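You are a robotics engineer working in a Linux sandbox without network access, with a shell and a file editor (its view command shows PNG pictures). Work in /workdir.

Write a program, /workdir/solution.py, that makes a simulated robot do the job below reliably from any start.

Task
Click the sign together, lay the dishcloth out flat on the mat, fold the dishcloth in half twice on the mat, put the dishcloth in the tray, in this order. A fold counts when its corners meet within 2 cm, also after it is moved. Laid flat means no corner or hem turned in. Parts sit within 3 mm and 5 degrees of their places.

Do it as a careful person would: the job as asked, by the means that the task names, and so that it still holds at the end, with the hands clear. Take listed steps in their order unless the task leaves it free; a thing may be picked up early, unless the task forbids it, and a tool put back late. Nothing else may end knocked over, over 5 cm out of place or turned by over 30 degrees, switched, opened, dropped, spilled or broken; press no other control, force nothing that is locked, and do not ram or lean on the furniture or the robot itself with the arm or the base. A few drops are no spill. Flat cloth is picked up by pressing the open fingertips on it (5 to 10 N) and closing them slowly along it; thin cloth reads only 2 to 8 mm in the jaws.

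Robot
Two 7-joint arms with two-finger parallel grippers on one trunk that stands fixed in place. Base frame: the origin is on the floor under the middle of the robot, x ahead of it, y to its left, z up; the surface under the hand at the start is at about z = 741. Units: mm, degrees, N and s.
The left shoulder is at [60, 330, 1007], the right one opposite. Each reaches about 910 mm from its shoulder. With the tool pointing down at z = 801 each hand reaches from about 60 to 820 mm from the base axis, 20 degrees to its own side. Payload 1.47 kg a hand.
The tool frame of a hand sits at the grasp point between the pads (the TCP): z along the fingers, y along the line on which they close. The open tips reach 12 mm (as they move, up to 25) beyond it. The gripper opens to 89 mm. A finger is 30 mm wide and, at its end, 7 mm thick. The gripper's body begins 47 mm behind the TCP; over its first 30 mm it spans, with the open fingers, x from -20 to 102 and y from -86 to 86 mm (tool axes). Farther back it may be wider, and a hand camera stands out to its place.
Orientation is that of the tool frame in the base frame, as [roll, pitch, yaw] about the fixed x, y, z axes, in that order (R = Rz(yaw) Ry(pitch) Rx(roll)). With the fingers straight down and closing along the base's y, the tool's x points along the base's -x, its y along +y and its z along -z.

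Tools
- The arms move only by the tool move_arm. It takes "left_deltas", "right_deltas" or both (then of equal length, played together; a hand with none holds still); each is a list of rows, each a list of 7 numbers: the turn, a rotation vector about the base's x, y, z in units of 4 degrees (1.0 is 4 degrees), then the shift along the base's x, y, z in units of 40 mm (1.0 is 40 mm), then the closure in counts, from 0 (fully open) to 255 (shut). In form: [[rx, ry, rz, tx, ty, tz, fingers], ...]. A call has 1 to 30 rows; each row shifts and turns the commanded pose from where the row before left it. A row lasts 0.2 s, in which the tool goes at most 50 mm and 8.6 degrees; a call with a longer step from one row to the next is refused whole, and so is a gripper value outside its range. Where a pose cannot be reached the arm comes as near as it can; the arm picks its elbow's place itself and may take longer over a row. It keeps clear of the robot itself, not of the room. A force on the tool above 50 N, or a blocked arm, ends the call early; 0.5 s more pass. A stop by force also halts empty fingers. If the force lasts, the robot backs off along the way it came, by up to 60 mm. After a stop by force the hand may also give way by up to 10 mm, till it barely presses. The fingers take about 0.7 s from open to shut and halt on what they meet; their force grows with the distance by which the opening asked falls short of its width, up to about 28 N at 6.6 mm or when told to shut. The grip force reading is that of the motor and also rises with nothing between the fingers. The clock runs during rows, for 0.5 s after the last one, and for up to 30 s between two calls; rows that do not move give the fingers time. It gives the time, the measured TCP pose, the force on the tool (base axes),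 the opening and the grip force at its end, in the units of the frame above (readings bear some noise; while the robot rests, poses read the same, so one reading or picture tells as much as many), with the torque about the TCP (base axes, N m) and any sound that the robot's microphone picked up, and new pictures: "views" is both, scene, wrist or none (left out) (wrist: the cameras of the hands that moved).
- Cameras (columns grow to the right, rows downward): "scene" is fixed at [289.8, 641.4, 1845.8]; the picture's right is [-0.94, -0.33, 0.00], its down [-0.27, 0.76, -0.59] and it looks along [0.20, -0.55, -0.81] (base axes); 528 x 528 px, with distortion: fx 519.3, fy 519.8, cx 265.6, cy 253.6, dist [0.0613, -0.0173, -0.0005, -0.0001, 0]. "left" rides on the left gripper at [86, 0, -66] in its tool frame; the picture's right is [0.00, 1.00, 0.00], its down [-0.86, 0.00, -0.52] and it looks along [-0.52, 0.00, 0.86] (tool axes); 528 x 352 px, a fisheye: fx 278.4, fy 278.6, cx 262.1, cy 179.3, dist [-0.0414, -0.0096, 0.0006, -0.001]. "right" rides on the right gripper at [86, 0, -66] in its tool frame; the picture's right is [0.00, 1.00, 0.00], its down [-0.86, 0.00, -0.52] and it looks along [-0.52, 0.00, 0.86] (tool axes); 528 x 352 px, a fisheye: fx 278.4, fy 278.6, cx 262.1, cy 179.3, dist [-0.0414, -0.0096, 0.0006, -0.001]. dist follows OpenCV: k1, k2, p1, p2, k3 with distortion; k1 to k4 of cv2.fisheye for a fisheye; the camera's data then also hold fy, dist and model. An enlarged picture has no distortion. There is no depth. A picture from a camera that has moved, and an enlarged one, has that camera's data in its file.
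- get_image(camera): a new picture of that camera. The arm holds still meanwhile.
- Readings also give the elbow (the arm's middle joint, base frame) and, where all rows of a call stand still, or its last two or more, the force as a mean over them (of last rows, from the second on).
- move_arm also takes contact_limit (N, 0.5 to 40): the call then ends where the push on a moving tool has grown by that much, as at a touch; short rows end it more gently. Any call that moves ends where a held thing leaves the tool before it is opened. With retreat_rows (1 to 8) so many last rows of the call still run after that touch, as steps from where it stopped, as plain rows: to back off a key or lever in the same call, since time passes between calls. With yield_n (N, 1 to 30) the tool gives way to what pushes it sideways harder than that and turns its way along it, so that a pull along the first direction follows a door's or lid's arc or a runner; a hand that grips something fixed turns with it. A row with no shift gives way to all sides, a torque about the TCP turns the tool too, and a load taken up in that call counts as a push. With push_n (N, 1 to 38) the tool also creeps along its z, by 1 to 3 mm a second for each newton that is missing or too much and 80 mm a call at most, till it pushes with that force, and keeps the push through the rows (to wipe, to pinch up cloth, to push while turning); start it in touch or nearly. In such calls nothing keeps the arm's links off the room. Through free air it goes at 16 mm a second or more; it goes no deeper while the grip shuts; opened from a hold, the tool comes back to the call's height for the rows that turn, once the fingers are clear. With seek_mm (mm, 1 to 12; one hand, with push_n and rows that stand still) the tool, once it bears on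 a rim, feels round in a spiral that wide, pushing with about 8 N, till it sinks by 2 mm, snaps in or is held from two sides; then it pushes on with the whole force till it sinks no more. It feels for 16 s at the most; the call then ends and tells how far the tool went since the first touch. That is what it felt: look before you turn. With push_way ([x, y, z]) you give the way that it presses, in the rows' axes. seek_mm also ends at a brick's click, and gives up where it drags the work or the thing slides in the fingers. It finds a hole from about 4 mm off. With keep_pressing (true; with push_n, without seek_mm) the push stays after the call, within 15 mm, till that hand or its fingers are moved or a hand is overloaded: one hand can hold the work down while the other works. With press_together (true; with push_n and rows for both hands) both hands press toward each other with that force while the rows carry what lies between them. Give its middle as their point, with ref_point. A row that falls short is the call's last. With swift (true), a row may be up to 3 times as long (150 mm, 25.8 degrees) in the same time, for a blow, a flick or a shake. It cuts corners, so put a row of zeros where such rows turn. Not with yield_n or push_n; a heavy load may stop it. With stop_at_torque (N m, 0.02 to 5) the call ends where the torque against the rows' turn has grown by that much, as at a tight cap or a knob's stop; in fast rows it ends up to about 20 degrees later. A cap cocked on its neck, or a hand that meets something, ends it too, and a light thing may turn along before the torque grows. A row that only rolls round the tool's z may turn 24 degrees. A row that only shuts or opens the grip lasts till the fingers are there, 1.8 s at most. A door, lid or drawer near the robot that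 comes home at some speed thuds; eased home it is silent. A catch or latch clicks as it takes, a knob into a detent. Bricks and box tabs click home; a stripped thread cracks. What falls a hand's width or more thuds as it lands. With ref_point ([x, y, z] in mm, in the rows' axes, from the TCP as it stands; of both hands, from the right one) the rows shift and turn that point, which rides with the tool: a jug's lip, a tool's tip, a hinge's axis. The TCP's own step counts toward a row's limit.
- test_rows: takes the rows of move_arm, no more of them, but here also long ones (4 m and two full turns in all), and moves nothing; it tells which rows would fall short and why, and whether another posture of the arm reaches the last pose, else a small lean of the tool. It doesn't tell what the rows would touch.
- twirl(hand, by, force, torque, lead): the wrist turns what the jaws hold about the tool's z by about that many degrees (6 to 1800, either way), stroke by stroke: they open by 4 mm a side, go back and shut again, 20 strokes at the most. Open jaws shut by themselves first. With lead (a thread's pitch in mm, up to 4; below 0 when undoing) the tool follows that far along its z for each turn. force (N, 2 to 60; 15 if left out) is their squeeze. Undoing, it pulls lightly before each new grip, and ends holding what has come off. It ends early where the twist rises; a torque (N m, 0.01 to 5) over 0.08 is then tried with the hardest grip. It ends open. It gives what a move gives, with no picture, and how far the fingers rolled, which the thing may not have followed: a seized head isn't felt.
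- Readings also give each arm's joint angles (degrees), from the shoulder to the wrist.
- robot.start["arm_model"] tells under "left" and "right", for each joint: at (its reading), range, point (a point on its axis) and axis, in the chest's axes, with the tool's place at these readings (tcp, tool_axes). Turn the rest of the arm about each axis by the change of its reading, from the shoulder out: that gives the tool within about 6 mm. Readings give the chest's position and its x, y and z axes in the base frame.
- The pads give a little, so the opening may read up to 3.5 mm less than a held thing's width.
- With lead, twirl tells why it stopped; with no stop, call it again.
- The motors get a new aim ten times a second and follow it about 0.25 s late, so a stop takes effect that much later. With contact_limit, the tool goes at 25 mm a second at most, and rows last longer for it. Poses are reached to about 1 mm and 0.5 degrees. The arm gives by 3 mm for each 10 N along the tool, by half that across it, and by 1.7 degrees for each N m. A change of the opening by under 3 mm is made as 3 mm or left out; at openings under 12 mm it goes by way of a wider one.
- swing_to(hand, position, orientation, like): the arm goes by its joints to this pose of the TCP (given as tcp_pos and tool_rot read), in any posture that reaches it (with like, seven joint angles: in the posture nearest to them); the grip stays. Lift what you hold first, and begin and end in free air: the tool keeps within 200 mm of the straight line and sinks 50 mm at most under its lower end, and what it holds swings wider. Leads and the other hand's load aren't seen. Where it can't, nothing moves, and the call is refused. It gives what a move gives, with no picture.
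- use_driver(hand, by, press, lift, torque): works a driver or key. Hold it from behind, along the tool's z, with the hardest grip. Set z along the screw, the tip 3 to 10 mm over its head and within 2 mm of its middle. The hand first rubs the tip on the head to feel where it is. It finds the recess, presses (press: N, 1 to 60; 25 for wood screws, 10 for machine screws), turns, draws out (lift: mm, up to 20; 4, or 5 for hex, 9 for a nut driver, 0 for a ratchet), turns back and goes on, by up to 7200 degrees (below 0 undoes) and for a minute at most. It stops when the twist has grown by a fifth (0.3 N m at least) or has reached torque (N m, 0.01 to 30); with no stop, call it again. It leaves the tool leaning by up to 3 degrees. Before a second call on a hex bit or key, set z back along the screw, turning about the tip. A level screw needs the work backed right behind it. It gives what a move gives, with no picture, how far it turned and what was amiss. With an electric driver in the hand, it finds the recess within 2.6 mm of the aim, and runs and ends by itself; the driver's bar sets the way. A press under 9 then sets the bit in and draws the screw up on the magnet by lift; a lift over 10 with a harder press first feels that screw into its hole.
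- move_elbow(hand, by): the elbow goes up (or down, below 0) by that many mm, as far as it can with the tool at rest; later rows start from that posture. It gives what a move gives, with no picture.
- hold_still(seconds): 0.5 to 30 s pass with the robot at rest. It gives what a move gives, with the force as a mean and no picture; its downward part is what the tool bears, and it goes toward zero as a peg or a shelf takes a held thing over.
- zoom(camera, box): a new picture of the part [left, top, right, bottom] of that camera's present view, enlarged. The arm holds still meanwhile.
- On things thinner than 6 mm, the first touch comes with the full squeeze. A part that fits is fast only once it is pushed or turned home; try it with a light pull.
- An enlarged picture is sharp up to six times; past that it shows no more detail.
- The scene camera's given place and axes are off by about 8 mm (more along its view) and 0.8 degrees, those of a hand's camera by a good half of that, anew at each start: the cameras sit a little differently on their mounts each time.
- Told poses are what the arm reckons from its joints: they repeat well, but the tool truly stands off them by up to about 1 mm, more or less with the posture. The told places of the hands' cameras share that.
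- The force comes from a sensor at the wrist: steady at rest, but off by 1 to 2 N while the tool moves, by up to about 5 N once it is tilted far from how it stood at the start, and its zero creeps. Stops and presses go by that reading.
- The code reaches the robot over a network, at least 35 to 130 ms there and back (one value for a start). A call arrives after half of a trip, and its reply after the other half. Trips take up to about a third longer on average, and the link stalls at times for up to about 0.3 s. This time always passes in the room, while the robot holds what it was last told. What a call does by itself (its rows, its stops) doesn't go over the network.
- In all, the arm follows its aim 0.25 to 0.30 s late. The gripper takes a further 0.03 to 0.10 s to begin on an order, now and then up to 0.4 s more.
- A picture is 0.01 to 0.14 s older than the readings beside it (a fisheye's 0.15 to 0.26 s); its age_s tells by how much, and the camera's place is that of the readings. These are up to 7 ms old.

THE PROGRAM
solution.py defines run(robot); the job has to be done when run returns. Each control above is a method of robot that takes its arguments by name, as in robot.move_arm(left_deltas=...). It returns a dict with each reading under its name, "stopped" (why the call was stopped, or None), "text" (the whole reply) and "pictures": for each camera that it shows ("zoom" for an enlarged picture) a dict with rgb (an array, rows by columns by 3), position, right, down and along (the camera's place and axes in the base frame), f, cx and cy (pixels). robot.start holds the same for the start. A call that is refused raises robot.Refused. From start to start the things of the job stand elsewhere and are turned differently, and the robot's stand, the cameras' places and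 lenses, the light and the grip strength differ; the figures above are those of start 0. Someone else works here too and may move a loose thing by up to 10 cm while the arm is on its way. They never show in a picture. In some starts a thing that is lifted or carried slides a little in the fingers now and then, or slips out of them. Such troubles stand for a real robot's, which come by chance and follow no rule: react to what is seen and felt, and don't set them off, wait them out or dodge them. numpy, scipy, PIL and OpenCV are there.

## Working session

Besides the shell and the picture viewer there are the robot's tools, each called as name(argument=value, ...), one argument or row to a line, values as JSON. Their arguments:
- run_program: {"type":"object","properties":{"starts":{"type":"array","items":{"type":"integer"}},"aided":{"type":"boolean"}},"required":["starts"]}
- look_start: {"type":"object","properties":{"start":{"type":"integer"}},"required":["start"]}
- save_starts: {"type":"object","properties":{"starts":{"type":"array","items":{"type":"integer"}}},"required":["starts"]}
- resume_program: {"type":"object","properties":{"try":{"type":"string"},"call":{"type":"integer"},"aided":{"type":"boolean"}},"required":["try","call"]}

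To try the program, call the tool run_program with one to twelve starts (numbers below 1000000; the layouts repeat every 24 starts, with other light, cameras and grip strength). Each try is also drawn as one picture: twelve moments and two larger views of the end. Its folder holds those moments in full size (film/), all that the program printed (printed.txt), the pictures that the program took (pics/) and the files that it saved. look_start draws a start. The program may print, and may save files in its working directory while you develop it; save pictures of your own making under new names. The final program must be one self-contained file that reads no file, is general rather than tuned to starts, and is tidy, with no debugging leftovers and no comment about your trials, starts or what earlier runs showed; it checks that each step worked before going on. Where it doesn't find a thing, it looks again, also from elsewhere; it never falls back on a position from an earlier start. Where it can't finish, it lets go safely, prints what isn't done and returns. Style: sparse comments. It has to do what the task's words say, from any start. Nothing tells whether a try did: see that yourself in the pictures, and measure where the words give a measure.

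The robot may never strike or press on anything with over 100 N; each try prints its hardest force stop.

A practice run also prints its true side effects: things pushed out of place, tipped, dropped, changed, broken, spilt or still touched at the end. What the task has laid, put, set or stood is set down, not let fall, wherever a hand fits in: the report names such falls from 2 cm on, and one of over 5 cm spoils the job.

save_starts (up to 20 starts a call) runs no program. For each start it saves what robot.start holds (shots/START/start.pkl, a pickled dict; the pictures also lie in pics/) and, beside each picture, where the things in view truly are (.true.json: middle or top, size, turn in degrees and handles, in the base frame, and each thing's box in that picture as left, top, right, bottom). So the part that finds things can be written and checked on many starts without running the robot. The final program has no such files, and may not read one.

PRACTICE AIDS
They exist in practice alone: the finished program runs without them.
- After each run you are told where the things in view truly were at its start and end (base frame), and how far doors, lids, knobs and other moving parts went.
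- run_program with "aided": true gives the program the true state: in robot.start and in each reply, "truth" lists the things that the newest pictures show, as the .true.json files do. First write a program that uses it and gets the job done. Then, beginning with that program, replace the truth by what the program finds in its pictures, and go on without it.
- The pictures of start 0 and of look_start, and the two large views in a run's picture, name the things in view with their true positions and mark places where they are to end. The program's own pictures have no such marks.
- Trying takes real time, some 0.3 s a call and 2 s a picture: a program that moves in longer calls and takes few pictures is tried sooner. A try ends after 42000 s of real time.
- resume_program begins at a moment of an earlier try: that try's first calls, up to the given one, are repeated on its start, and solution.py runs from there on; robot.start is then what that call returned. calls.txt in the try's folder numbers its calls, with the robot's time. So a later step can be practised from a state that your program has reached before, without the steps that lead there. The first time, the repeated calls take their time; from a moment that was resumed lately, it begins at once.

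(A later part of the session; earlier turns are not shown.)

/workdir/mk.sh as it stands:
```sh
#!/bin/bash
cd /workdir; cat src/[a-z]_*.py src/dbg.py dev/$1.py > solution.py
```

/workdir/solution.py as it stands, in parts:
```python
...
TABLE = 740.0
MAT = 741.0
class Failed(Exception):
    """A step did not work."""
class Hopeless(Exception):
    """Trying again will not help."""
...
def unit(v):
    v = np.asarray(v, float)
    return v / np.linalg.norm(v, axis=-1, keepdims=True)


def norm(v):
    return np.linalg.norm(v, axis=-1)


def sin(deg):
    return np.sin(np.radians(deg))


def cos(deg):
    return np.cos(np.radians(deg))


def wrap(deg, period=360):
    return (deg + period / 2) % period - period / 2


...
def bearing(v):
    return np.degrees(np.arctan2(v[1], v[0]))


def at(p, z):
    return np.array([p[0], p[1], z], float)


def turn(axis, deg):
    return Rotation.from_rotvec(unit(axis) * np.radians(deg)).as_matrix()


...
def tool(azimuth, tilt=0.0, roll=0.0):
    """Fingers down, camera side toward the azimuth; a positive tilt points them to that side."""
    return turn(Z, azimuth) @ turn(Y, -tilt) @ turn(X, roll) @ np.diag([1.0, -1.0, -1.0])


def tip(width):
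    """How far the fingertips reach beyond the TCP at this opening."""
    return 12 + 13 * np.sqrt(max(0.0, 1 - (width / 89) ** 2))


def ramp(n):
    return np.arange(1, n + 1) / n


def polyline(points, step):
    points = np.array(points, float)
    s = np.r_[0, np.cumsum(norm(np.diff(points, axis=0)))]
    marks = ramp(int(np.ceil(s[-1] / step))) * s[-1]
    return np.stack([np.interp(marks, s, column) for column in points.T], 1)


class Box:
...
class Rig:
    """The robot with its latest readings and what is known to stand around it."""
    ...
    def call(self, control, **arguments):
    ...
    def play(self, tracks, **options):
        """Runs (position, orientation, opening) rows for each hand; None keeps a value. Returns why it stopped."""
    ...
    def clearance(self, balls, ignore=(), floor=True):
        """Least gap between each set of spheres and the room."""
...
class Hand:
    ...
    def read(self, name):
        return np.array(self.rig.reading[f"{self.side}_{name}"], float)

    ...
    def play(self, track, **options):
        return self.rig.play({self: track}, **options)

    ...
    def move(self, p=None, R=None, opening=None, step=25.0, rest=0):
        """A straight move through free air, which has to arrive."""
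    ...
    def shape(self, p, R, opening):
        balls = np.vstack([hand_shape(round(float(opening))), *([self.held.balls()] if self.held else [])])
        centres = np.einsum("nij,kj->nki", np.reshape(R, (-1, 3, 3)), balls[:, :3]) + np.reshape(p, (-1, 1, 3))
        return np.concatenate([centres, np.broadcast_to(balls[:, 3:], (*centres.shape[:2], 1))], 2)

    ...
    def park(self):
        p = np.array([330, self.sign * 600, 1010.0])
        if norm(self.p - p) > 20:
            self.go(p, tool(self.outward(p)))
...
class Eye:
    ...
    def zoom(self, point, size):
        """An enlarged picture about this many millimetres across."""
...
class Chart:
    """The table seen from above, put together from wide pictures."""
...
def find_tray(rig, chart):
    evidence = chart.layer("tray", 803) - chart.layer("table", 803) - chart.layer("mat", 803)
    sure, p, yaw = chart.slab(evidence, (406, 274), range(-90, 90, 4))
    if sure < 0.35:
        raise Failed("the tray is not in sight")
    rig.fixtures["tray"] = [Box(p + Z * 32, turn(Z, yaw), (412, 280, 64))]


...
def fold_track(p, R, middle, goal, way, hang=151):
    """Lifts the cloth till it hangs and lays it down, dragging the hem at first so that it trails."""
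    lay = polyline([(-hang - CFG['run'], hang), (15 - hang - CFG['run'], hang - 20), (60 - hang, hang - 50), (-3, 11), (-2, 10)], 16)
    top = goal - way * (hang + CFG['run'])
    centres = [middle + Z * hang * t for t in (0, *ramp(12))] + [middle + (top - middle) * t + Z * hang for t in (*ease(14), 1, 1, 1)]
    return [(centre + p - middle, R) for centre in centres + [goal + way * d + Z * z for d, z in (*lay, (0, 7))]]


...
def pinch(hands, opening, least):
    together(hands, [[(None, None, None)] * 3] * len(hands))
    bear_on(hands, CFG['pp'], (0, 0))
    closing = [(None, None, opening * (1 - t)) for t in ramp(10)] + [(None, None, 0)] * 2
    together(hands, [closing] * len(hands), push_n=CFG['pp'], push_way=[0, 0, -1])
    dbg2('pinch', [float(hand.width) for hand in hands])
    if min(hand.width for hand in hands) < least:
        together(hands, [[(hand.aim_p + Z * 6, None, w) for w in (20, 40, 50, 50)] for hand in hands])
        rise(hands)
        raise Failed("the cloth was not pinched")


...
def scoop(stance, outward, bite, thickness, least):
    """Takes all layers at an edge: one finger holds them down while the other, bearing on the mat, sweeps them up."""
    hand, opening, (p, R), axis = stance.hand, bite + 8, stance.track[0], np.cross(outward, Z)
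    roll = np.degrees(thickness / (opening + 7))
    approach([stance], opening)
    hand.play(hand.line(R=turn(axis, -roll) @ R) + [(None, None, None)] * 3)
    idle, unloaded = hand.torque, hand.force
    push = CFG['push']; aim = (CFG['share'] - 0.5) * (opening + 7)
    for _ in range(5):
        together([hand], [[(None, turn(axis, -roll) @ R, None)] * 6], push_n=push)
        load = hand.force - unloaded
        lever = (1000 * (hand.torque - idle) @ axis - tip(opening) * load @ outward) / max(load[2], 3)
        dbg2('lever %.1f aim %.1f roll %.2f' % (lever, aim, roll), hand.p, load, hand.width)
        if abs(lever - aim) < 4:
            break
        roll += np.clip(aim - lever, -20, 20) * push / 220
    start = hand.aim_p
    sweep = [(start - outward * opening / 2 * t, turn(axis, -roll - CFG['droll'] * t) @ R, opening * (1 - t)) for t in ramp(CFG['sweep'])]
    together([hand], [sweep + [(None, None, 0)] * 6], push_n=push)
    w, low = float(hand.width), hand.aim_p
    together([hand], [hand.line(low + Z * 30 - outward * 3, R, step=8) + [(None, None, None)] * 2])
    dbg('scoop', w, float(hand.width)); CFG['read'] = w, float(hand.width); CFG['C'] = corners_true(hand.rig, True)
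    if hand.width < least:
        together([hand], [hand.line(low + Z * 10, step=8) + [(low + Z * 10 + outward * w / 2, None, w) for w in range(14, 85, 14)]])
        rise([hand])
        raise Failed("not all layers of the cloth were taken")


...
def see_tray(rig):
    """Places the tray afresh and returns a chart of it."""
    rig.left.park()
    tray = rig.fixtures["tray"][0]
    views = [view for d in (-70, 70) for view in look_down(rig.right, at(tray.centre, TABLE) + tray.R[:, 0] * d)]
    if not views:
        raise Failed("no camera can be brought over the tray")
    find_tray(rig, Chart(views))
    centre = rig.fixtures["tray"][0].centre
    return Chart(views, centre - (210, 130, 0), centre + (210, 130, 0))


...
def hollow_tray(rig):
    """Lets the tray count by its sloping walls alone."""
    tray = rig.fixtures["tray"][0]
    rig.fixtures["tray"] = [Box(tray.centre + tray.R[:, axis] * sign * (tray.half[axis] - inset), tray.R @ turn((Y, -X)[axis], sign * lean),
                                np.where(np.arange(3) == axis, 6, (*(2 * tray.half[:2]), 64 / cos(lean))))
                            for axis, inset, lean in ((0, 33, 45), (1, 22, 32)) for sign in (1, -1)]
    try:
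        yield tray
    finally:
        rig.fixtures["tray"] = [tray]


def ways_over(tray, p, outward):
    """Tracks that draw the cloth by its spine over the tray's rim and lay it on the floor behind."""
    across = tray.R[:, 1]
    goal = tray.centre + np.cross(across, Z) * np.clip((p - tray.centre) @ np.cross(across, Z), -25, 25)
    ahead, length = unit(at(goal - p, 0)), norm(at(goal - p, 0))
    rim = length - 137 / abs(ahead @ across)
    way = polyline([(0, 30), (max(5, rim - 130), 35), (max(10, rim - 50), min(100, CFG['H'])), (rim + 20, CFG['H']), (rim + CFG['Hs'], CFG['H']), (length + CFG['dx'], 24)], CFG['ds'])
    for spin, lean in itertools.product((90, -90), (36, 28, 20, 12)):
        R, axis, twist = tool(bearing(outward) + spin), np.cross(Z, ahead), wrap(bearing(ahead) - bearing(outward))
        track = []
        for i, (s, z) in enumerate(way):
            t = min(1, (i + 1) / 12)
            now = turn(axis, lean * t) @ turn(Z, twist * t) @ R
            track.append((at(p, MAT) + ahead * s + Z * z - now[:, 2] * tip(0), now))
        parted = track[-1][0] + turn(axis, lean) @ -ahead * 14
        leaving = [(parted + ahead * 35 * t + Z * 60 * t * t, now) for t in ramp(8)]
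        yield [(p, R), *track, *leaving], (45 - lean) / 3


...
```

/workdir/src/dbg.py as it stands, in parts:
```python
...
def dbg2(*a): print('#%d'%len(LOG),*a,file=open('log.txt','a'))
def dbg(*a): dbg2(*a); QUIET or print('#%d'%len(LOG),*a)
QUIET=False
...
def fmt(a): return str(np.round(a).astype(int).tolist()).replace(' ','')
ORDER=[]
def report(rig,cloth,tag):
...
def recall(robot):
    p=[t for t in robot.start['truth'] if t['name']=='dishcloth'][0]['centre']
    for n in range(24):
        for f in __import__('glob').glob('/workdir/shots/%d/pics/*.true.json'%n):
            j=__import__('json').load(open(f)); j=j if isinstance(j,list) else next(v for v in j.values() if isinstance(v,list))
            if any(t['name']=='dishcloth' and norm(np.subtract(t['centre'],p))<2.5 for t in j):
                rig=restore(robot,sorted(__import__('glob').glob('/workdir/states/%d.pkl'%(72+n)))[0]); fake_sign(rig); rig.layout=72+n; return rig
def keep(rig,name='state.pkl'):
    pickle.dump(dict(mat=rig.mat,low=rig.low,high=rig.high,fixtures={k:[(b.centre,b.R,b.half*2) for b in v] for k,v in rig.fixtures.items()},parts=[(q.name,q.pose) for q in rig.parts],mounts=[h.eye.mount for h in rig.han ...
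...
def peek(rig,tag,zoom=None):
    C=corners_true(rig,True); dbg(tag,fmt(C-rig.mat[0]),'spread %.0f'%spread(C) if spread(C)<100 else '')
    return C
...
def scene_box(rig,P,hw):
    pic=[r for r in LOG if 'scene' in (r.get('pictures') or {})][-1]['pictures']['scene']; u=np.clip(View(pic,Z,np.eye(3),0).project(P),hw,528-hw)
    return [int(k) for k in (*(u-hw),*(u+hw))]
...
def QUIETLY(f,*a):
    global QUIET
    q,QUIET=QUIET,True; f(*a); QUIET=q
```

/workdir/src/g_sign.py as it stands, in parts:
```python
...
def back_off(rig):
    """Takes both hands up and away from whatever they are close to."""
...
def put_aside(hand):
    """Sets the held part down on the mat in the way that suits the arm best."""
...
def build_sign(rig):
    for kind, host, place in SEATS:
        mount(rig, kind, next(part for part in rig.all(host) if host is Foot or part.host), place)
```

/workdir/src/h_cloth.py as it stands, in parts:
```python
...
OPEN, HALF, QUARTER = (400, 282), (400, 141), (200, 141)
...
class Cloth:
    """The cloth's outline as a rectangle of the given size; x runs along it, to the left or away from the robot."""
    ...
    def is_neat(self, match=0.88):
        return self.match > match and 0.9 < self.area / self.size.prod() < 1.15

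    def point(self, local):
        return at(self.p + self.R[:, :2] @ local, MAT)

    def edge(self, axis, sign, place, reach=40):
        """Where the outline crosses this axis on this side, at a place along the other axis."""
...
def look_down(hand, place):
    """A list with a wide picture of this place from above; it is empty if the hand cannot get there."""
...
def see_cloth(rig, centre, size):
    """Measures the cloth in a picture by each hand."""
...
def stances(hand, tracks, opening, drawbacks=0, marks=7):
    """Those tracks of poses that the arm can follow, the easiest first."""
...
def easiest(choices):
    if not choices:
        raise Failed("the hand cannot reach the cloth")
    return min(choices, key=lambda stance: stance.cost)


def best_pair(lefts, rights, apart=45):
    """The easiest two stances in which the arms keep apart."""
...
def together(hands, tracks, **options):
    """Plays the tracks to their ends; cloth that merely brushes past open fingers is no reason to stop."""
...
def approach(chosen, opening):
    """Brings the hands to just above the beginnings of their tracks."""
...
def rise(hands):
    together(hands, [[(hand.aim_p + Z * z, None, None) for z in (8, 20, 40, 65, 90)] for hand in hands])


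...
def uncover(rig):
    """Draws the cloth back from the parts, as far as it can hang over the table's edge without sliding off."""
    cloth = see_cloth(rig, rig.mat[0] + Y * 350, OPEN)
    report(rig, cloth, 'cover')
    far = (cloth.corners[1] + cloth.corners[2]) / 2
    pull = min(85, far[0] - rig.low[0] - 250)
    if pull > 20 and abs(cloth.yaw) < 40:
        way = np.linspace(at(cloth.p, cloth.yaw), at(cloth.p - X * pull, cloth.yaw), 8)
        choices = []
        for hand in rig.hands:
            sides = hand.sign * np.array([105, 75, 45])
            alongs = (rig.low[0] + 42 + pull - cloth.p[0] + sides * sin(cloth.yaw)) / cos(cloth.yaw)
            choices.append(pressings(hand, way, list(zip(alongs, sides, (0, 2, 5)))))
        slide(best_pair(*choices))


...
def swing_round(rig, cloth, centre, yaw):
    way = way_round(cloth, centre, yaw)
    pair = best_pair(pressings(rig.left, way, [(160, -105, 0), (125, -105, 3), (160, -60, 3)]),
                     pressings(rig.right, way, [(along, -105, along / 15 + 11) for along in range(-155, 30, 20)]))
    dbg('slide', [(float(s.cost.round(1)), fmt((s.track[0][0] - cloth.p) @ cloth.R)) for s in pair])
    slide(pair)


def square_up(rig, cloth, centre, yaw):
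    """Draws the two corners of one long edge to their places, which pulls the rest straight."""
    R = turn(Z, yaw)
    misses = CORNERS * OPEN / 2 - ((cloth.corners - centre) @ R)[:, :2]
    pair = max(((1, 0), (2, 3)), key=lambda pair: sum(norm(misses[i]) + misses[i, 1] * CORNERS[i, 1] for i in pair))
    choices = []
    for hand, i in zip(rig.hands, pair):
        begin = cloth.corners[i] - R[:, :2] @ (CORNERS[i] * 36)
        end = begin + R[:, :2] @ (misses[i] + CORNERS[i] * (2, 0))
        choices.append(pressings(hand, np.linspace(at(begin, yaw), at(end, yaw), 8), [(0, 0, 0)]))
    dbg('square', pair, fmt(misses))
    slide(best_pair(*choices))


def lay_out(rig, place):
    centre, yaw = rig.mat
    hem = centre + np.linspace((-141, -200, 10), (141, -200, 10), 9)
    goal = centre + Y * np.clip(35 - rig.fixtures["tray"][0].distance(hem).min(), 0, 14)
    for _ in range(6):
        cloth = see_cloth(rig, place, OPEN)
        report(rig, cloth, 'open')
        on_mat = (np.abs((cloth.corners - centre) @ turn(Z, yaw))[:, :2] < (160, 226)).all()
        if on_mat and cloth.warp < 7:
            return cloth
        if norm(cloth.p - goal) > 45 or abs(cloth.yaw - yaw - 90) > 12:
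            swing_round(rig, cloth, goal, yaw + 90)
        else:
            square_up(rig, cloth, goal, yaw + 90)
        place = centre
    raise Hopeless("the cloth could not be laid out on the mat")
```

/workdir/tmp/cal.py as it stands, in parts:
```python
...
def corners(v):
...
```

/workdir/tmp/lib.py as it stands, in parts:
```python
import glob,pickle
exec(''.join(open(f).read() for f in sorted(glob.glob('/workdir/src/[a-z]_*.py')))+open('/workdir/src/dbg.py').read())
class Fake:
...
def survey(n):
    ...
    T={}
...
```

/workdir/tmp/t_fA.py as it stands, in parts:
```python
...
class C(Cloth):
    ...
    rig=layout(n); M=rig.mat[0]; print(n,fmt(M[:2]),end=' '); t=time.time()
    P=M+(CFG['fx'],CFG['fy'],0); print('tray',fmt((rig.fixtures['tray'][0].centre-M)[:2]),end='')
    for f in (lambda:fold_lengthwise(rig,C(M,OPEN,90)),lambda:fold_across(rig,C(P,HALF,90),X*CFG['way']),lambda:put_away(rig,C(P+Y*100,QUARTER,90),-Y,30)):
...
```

```bash
cd /workdir && cp src/i_fold.py dev/old_fold_127.py && cat > src/i_fold.py <<'EOF'


# ---------------------------------------------------------------- folding

DOWN = [0, 0, -1]
END_BITE, SPINE_BITE = 44, 30


def ease(n):
    return (1 - cos(180 * ramp(n))) / 2


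@contextlib.contextmanager
def hollow_tray(rig):
    """Lets the tray count by its sloping walls alone."""
    tray = rig.fixtures["tray"][0]
    rig.fixtures["tray"] = [Box(tray.centre + tray.R[:, axis] * sign * (tray.half[axis] - inset), tray.R @ turn((Y, -X)[axis], sign * lean),
                                np.where(np.arange(3) == axis, 6, (*(2 * tray.half[:2]), 64 / cos(lean))))
                            for axis, inset, lean in ((0, 33, 45), (1, 22, 32)) for sign in (1, -1)]
    try:
        yield tray
    finally:
        rig.fixtures["tray"] = [tray]


def strip_place(rig):
    """Where the first fold is to lie: in easy reach, and so far from the tray that a hand gets at its end."""
    places = rig.mat[0] + X * np.clip(485 - rig.mat[0][0], -30, 30) + np.outer(range(0, 91, 5), Y)
    shapes = rig.right.shape(places - Y * 188 + Z * tip(52), np.tile(tool(0), (len(places), 1, 1)), 52)
    with hollow_tray(rig):
        return places[np.minimum(rig.clearance(shapes, floor=False), 12).argmax()]


def fold_track(p, R, middle, goal, way, hang=151):
    """Lifts the cloth till it hangs and lays it down, dragging the hem at first so that it trails."""
    lay = polyline([(-hang - 30, hang), (-hang - 15, hang - 20), (60 - hang, hang - 50), (-3, 11), (-2, 10)], 16)
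    top = goal - way * (hang + 30)
    centres = [middle + Z * hang * t for t in (0, *ramp(12))] + [middle + (top - middle) * t + Z * hang for t in (*ease(14), 1, 1, 1)]
    return [(centre + p - middle, R) for centre in centres + [goal + way * d + Z * z for d, z in (*lay, (0, 7))]]


def bear_on(hands, push):
    """Presses the open fingertips down and rolls each tool till both its fingers bear alike."""
    idle = [(hand.force, hand.torque) for hand in hands]
    tools = [hand.aim_R for hand in hands]
    for rows in (8, 5, 5, 5, 5):
        together(hands, [[(None, R, None)] * rows for R in tools], push_n=push, push_way=DOWN)
        axes, levers = [np.cross(R[:, 1], Z) for R in tools], []
        for hand, (force, torque), axis in zip(hands, idle, axes):
            load = hand.force - force
            levers.append((1000 * (hand.torque - torque) @ axis - tip(hand.opening) * load @ hand.R[:, 1]) / max(load[2], 3))
        dbg2('level', np.round(levers))  #dbg
        if np.abs(levers).max() < 4:
            break
        tools = [turn(axis, np.clip(lever, -35, 35) * push / 260) @ R for axis, lever, R in zip(axes, levers, tools)]


def pinch(hands, opening):
    together(hands, [[(None, None, None)] * 3] * len(hands))
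    bear_on(hands, 8)
    closing = [(None, None, opening * (1 - t)) for t in ramp(10)] + [(None, None, 0)] * 2
    together(hands, [closing] * len(hands), push_n=8, push_way=DOWN)
    dbg2('pinch', [float(hand.width) for hand in hands])  #dbg
    if min(hand.width for hand in hands) < 1.2:
        together(hands, [[(hand.aim_p + Z * 6, None, w) for w in (20, 40, 50, 50)] for hand in hands])
        rise(hands)
        raise Failed("the cloth was not pinched")


def fold_lengthwise(rig, cloth, place):
    """Pinches both ends of the middle line, lifts the cloth till it hangs double and lays it down toward the robot."""
    ends = (cloth.corners[1] + cloth.corners[2]) / 2, (cloth.corners[0] + cloth.corners[3]) / 2
    middle, along = (ends[0] + ends[1]) / 2, unit(ends[0] - ends[1])
    way, choices = np.cross(Z, along), []
    for hand, end in zip(rig.hands, ends):
        p = end - along * hand.sign * 22 + Z * tip(50)
        tracks = [fold_track(p, tool(bearing(along) + spin), middle, place + way * 70, way) for spin in (0, 180)]
        choices.append(stances(hand, tracks, 50, marks=12))
    pair = best_pair(*choices)
    hands = approach(pair, 50)
    pinch(hands, 50)
    together(hands, [[(p, R, None) for p, R in stance.track[1:]] for stance in pair])
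    dbg2('held', [float(h.width) for h in hands])  #dbg
    together(hands, [[(hand.aim_p + way * w / 2, None, w) for w in (10, 20, 30, 40, 50, 50)] for hand in hands])
    rise(hands)


def scoop(stance, outward, bite, thickness):
    """Takes all layers at an edge: one finger holds them down while the other, bearing on the mat, sweeps them up."""
    hand, opening, R, axis = stance.hand, bite + 8, stance.track[0][1], np.cross(outward, Z)
    roll, push = np.degrees(thickness / (opening + 7)), 11
    approach([stance], opening)
    hand.play(hand.line(R=turn(axis, -roll) @ R) + [(None, None, None)] * 3)
    force, torque = hand.force, hand.torque
    for _ in range(5):
        together([hand], [[(None, turn(axis, -roll) @ R, None)] * 6], push_n=push)
        load = hand.force - force
        miss = 0.08 * (opening + 7) - (1000 * (hand.torque - torque) @ axis - tip(opening) * load @ outward) / max(load[2], 3)
        dbg2('miss %.1f roll %.2f' % (miss, roll), hand.p, load)  #dbg
        if abs(miss) < 4:
            break
        roll += np.clip(miss, -20, 20) * push / 220
    start = hand.aim_p
    sweep = [(start - outward * opening / 2 * t, turn(axis, -roll - 2.2 * t) @ R, opening * (1 - t)) for t in ramp(10)]
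    together([hand], [sweep + [(None, None, 0)] * 6], push_n=push)
    low = hand.aim_p
    w = float(hand.width)  #dbg
    together([hand], [hand.line(low + Z * 30 - outward * 3, R, step=8) + [(None, None, None)] * 2])
    dbg('scoop', w, float(hand.width))  #dbg
    if hand.width < 0.6 * thickness:
        together([hand], [hand.line(low + Z * 10, step=8) + [(low + Z * 10 + outward * w / 2, None, w) for w in range(14, 85, 14)]])
        rise([hand])
        raise Failed("not all layers of the cloth were taken")


def flip_track(p, R, along, goal, pull):
    """Draws the scooped end back and carries it over; there one finger stays put while the end unrolls, then brushes over it."""
    lifted = p + along * (END_BITE / 2 + 7) + Z * 30
    begin = lifted - along * pull
    end = goal - along * (pull + END_BITE + CFG['d1']) + Z * (16 + tip(0))
    drag = [lifted + (begin - lifted) * t for t in ease(8)]
    arc = [begin + (end - begin) * s + Z * 120 * sin(180 * t) for s, t in zip(ease(28), ramp(28))]
    release = [end + along * w / 2 for w in (12, 20, 30, 40, 50, 60, 70, 70)]
    brush = [end + along * (35 + d) - Z * z for d, z in polyline([(0, 0), (10, 16 - CFG['zb']), (42, 16 - CFG['zb']), (54, 0)], 9)]
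    return [(q, R) for q in (p, *drag, *arc, *release, *brush)]


def fold_across(rig, strip):
    """Scoops up the right end and turns it over onto the other; returns where the cloth then lies."""
    along, ends = strip.R[:, 0], []
    for end, inset in ((-1, 70), (1, 70 + CFG['sh'])):
        across = strip.edge(1, 1, end * 165) - inset
        ends.append(strip.point((strip.edge(0, end, across, 25), across)))
    p = ends[0] + along * (END_BITE / 2 - 4) + Z * (tip(END_BITE + 8) + 2)
    pull = np.clip((ends[1] - rig.mat[0]) @ along - 205, CFG['pull'], 70)
    with hollow_tray(rig):
        tracks = [flip_track(p, tool(bearing(along) + spin), along, ends[1], pull) for spin in (90, -90)]
        stance = easiest([stance for hand in rig.hands for stance in stances(hand, tracks, END_BITE + 8, marks=16)])
    scoop(stance, -along, END_BITE, 2.2)
    rows = [(p, R, w) for (p, R), w in zip(stance.track[1:], [None] * 36 + [12, 20, 30, 40, 50, 60] + [70] * 20)]
    together([stance.hand], [rows[:22]]); QUIETLY(laid, rig, 'top %.0f' % pull, -X, along); rows = rows[22:]  #dbg
    together([stance.hand], [rows[:14]]); QUIETLY(laid, rig, 'down', -X, along); rows = rows[14:]  #dbg
    together([stance.hand], [rows[:8]]); QUIETLY(laid, rig, 'open', -X, along); rows = rows[8:]  #dbg
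    together([stance.hand], [rows])
    rise([stance.hand])
    return ends[1] - along * (100 + pull)


# ---------------------------------------------------------------- putting the cloth away

def see_tray(rig):
    """Places the tray afresh and returns a chart of it."""
    rig.left.park()
    tray = rig.fixtures["tray"][0]
    views = [view for d in (-70, 70) for view in look_down(rig.right, at(tray.centre, TABLE) + tray.R[:, 0] * d)]
    views = views or look_down(rig.right, at(tray.centre, TABLE) + (-60, 90, 0))
    if not views:
        raise Failed("no camera can be brought over the tray")
    find_tray(rig, Chart(views))
    centre = rig.fixtures["tray"][0].centre
    return Chart(views, centre - (210, 130, 0), centre + (210, 130, 0))


def ways_over(tray, p, outward):
    """Tracks that draw the cloth by its spine over the tray's rim and lay it on the floor behind."""
    across = tray.R[:, 1]
    goal = tray.centre + np.cross(across, Z) * np.clip((p - tray.centre) @ np.cross(across, Z), -CFG['gx'], CFG['gx'])
    ahead, length = unit(at(goal - p, 0)), norm(at(goal - p, 0))
    rim = length - 137 / abs(ahead @ across)
    way = polyline([(0, 30), (max(5, rim - 130), 35), (max(10, rim - 50), CFG['H']), (rim + 110, CFG['H']), (length + CFG['dx'], 24)], 10)
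    for spin, lean in itertools.product((90, -90), (36, 28, 20, 12)):
        R, axis, twist = tool(bearing(outward) + spin), np.cross(Z, ahead), wrap(bearing(ahead) - bearing(outward))
        track = []
        for i, (s, z) in enumerate(way):
            t = min(1, (i + 1) / 12)
            now = turn(axis, lean * t) @ turn(Z, twist * t) @ R
            track.append((at(p, MAT) + ahead * s + Z * z - now[:, 2] * tip(0), now))
        parted = track[-1][0] + turn(axis, lean) @ -ahead * 14
        leaving = [(parted + ahead * 35 * t + Z * 60 * t * t, now) for t in ramp(8)]
        yield [(p, R), *track, *leaving], (45 - lean) / 3


def put_away(rig, quarter, bite):
    """Scoops up the spine, which lies toward the tray, and draws the cloth in."""
    hand, outward = rig.right, -quarter.R[:, 0]
    p = quarter.point((quarter.edge(0, -1, 0, 25), 0)) - outward * (bite / 2 - 4) + Z * (tip(bite + 8) + 2)
    with hollow_tray(rig) as tray:
        tracks, drawbacks = zip(*ways_over(tray, p - outward * (bite / 2 + 7) + Z * 30, outward))
        stance = easiest(stances(hand, [[(p, track[0][1]), *track] for track in tracks], 34, np.array(drawbacks), 24))
    dbg2('way', stance.cost.round(1), stance.track[-1][1][:, 2], 'heading %.0f' % bearing(stance.track[-9][0] - p))  #dbg
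    scoop(stance, outward, bite, 3.4)
    rows = [(p, R, None) for p, R in stance.track[2:]]
    laid(rig, 's', -X, Y); n = len(rows) - 8  #dbg
    together([hand], [rows[:n * 2 // 5]]); QUIETLY(laid, rig, 'a', -X, Y)  #dbg
    together([hand], [rows[n * 2 // 5:n * 7 // 10]]); laid(rig, 'b', -X, Y); rig.call('zoom', camera='scene', box=scene_box(rig, hand.p - Z * 40 + Y * 60, 60)); rows = rows[n * 7 // 10:]  #dbg
    together([hand], [rows[:-8]])
    QUIETLY(laid, rig, 'c', -X, Y)  #dbg
    up = hand.aim_R[:, 1] * np.sign(hand.aim_R[2, 1])
    together([hand], [[(hand.aim_p + up * (w - 6) / 2, None, w) for w in (14, 22, 34, 34)] + rows[-8:]])
    rise([hand])
    hand.move(at(tray.centre, 960), tool(bearing(hand.aim_R[:, 0])))
EOF
cat > src/j_main.py <<'EOF'


# ---------------------------------------------------------------- the job

def persist(rig, step, *arguments):
    """Runs a step, which begins by looking, until it has worked."""
    for attempt in range(3):
        try:
            return step(rig, attempt, *arguments)
        except Failed as why:
            print(f"Trying again: {why}.")
            back_off(rig)
    raise Hopeless("it failed three times")


def first_fold(rig, attempt):
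    cloth = lay_out(rig, rig.mat[0] + Y * (0 if attempt else 350))
    rig.left_to_do.pop("laying the cloth out", None)
    with contextlib.suppress(Failed):
        see_tray(rig)
    place = strip_place(rig)
    dbg('place', fmt(place - rig.mat[0])); ORDER[:] = [ORDER[i] for i in (1, 2, 3, 0)]  #dbg
    fold_lengthwise(rig, cloth, place)
    return place


def second_fold(rig, attempt, place):
    strip = see_cloth(rig, place, HALF)
    report(rig, strip, 'strip')  #dbg
    if not strip.is_neat(0.88 - 0.03 * attempt):
        raise Failed("the first fold is not neat")
    return fold_across(rig, strip)


def into_tray(rig, attempt, place):
    see_tray(rig)
    quarter = see_cloth(rig, place, QUARTER)
    report(rig, quarter, 'quarter'); rig.right.eye.zoom(quarter.p, 260)  #dbg
    if not quarter.is_neat(0.88 - 0.03 * attempt):
        raise Failed("the second fold is not neat")
    rig.left_to_do.pop("folding the cloth", None)
    put_away(rig, quarter, SPINE_BITE)


def check_tray(rig, attempt):
    laid = Cloth(see_tray(rig), QUARTER)
    report(rig, laid, 'tray'); rig.right.eye.zoom(laid.p, 300)  #dbg
    if not laid.is_neat(0.8):
        raise Hopeless("the cloth does not lie folded in the tray")


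def withdraw(rig):
    """Sets down whatever is still held and takes the hands away."""
    for hand in rig.hands:
        with contextlib.suppress(Failed):
            if hand.held:
                put_aside(hand)
    for hand in rig.hands * 2:
        with contextlib.suppress(Failed):
            back_off(rig)
            hand.park()


def do_sign(rig):
    build_sign(rig)
    rig.left_to_do.pop("clicking the sign together")


def do_cloth(rig):
    place = persist(rig, first_fold)
    place = persist(rig, second_fold, place)
    persist(rig, into_tray, place)
    persist(rig, check_tray)
    rig.left_to_do.pop("putting the cloth in the tray")


def run(robot):
    rig = Rig(robot)
    rig.left_to_do = dict.fromkeys(("clicking the sign together", "laying the cloth out", "folding the cloth", "putting the cloth in the tray"))
    try:
        survey(rig)
        do_sign(rig)
        keep(rig)  #dbg
        do_cloth(rig)
    except (Failed, Hopeless) as why:
        print(f"Stopped: {why}.")
    withdraw(rig)
    print(f"Not done: {'; '.join(rig.left_to_do)}." if rig.left_to_do else "Done.")
EOF
python - <<'EOF'
import re
s=open('/workdir/src/dbg.py').read()
s=re.sub(r"CFG=dict\(.*\)\n","CFG=dict(sh=5,zb=7,d1=20,pull=0,way=-1,H=100,dx=62,gx=25)\n",s,1)
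open('/workdir/src/dbg.py','w').write(s)
s=open('/workdir/src/h_cloth.py').read()
for l in ("    report(rig, cloth, 'cover')","    dbg('square', pair, fmt(misses))","        report(rig, cloth, 'open')"):
    s=s.replace(l+"\n",l+"  #dbg\n")
s=s.replace("for s in pair])\n","for s in pair])  #dbg\n")
open('/workdir/src/h_cloth.py','w').write(s)
s=open('/workdir/src/g_sign.py').read()
s=re.sub(r"(?m)^(\s+dbg2?\(.*)$",r"\1  #dbg",s)
open('/workdir/src/g_sign.py','w').write(s)
EOF
cat > dev/e69.py <<'EOF'
def run(robot):
    global QUIET; c=CFG
    rig=recall(robot); keep(rig); rig.left_to_do=collections.defaultdict(int,{"putting the cloth in the tray":0})
    line=[l for l in open('/workdir/dev/cfgs.txt') if l.startswith(('%d '%rig.layout,'* '))][0].split(' ',1)[1].strip(); print('CFG',line)
    c.update(eval('dict(%s)'%line))
    try: do_cloth(rig)
    except (Failed,Hopeless) as why: print('FAILED',why); peek(rig,'end')
EOF
cat > fin.sh <<'EOF'
#!/bin/bash
# final build: src without dbg lines, CFG inlined
cd /workdir; python3 - <<'P'
import glob,re
s=''.join(open(f).read() for f in sorted(glob.glob('src/[a-z]_*.py')))
s=''.join(l for l in s.splitlines(True) if not l.rstrip().endswith('#dbg'))
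CFG=eval(re.search(r"CFG=(dict\(.*\))",open('src/dbg.py').read())[1])
s=re.sub(r"CFG\['(\w+)'\]",lambda m:repr(CFG[m[1]]),s)
open('solution.py','w').write(s)
P
python3 -m pyflakes solution.py 2>/dev/null; grep -nE "dbg|CFG|report\(" solution.py
EOF
chmod +x fin.sh; echo "* " > dev/cfgs.txt; ./fin.sh; python -c "import ast;ast.parse(open('/workdir/solution.py').read())"; wc solution.py; cat tmp/lib.py | head -30
```

```text
 1970 11968 90962 solution.py
import glob,pickle
exec(''.join(open(f).read() for f in sorted(glob.glob('/workdir/src/[a-z]_*.py')))+open('/workdir/src/dbg.py').read())
class Fake:
    def __init__(s,n): s.start=pickle.load(open(f'/workdir/shots/{n}/start.pkl','rb'))
def survey(n):
    d=glob.glob(f'/workdir/runs/04[45]_start{n+24}/out.pkl')[0]; o=pickle.load(open(d,'rb'))
    T={}
    for t in o.pop('truth'): T.setdefault(t['name'],[]).append(t)
    return {k:View(*v) for k,v in o.items()},T
def save(name,ims,cols,W=1600):
    ims=[np.clip(i,0,255).astype(np.uint8) for i in ims]; ims=[cv2.cvtColor(i,cv2.COLOR_GRAY2RGB) if i.ndim==2 else i for i in ims]
    h=max(i.shape[0] for i in ims); w=max(i.shape[1] for i in ims); out=np.zeros((h*((len(ims)+cols-1)//cols),w*cols,3),np.uint8)
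    for k,i in enumerate(ims): out[h*(k//cols):,w*(k%cols):][:i.shape[0],:i.shape[1]]=i
    if out.shape[1]>W: out=cv2.resize(out,(W,out.shape[0]*W//out.shape[1]),interpolation=cv2.INTER_AREA)
    cv2.imwrite('/workdir/tmp/'+name,out[...,::-1])
def closeups(n):
    o=pickle.load(open(f'/workdir/runs/046_start{n}/out.pkl','rb')); return {k:View(*v) for k,v in o.items()}
def overlay(v,pieces,hidden=None,g=.6,sp=1.5):
    im=(255*(v.rgb/255)**g).astype(np.uint8).copy()
    pts,nr=outline(v,pieces,hidden or [],sp)
    for u in v.project(pts): cv2.circle(im,tuple((u*8).round().astype(int).tolist()),9,(255,255,0),-1,shift=3)
    return im
def dark(v): return -np.log(cv2.GaussianBlur(v.rgb[...,2],(0,0),.8)+12)
import json
def picview(f,mount,width=89):
    j=json.load(open(f[:-3]+'json')); pic={k:(np.array(v) if not isinstance(v,str) else v) for k,v in j.items()}; pic['rgb']=cv2.imread(f)[...,::-1]
    A=np.array([j[k] for k in ('right','down','along')]); R=A.T@np.array([[0,1,0],[-cos(31.1),0,-sin(31.1)],[-sin(31.1),0,cos(31.1)]])
    return View(pic,pic['position']-R@[86,0,-66],R,width,np.array(mount))
def unpack(t):
    pic=dict(t[0]); pic['rgb']=cv2.imdecode(pic['rgb'],1); return View(pic,*t[1:])<stdin>:3: DeprecationWarning: 'count' is passed as positional argument
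```

```bash
cd /workdir && python - <<'EOF'
s=open('tmp/t_fA.py').read()
i=s.index("    P=M+(CFG")
s=s[:i]+'''    P=strip_place(rig); print('tray',fmt((rig.fixtures['tray'][0].centre-M)[:2]),'%.0f'%bearing(rig.fixtures['tray'][0].R[:,0]),'place',fmt((P-M)[:2]),end='')
    for f in (lambda:fold_lengthwise(rig,C(M,OPEN,90),P),lambda:fold_across(rig,C(P-Y*4,HALF,90)),lambda:put_away(rig,C(at((P[0],M[1]+102),MAT),QUARTER,90),30)):
        try: f()
        except Failed as e: print(' | FAIL',end='')
        except Stop: pass
    print()
'''
open('tmp/t_fA.py','w').write(s)
EOF
python tmp/t_fA.py; echo > dev/e70.py; ./mk.sh e70
```

```text
0 [490,-98] tray [56,-444] 10 place [-5,0]| [(0.1, -90), (0.2, 89)] | r 0.1 0 | r 14.7 0
1 [490,2] tray [44,-392] -2 place [-5,20]| [(0.2, -90), (0.2, 89)] | l 3.6 0 | r 14.7 0
2 [492,-100] tray [122,-348] -2 place [-7,70]| [(0.2, -90), (5.9, 89)] | r 3.1 0 | r 16.3 0
3 [440,-146] tray [104,-394] -12 place [30,40]| [(0.1, -90), (0.6, 89)] | r 2.3 0 | r 13.6 0
4 [438,-148] tray [44,-432] -3 place [30,0]| [(0.1, -90), (0.3, 89)] | r 0.1 0 | r 14.7 0
5 [440,-48] tray [84,-438] 10 place [30,0]| [(0.2, -90), (0.2, 89)] | r 0.1 0 | r 14.7 0
6 [440,54] tray [36,-446] 0 place [30,0]| [(0.2, -90), (0.2, 89)] | l 0.1 0 | r 14.7 0
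7 [390,-48] tray [108,-384] -5 place [30,35]| [(0.2, -90), (0.3, 89)] | r 3.4 0 | r 14.3 0
8 [440,2] tray [82,-420] 2 place [30,0]| [(0.2, -90), (0.2, 89)] | l 0.1 0 | r 14.7 0
9 [440,-148] tray [120,-412] 0 place [30,0]| [(0.1, -90), (0.3, 89)] | r 3.1 0 | r 14.5 0
10 [490,-48] tray [100,-422] 0 place [-5,0]| [(0.2, -90), (0.2, 89)] | r 0.1 0 | r 14.4 0
11 [440,52] tray [124,-416] -4 place [30,5]| [(0.2, -90), (0.2, 89)] | l 2.2 0 | r 14.3 0
12 [440,-50] tray [69,-405] -4 place [30,10]| [(0.2, -90), (0.2, 89)] | r 3.3 0 | r 14.6 0
13 [390,-50] tray [111,-387] 6 place [30,20]| [(0.2, -90), (0.4, 89)] | r 2.4 0 | r 14.7 0
14 [540,-50] tray [89,-443] 6 place [-30,0]| [(0.2, -90), (0.2, 89)] | r 0.1 0 | r 14.3 0
15 [440,0] tray [56,-449] -13 place [30,0]| [(0.2, -90), (0.2, 89)] | l 0.1 0 | r 14.2 0
16 [490,-100] tray [119,-424] -9 place [-5,10]| [(0.1, -90), (0.2, 89)] | r 3.3 0 | r 13.1 0
17 [440,0] tray [55,-425] -9 place [30,0]| [(0.2, -90), (0.2, 89)] | l 1.1 0 | r 14.5 0
18 [490,50] tray [71,-436] 2 place [-5,0]| [(0.2, -90), (0.2, 89)] | l 0.1 0 | r 14.7 0
19 [490,50] tray [61,-371] -9 place [-5,55]| [(0.2, -90), (2.8, 89)] | l 2.9 0 | r 16.7 0
20 [440,-50] tray [82,-432] -3 place [30,0]| [(0.2, -90), (0.2, 89)] | r 0.1 0 | r 14.6 0
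21 [440,-50] tray [114,-439] -1 place [30,0]| [(0.2, -90), (0.2, 89)] | r 0.1 0 | r 14.5 0
22 [440,0] tray [100,-423] -8 place [30,0]| [(0.2, -90), (0.2, 89)] | l 3.5 0 | r 14.1 0
23 [490,-50] tray [47,-436] -13 place [-5,0]| [(0.2, -90), (0.2, 89)] | r 1.0 0 | r 13.8 0
```

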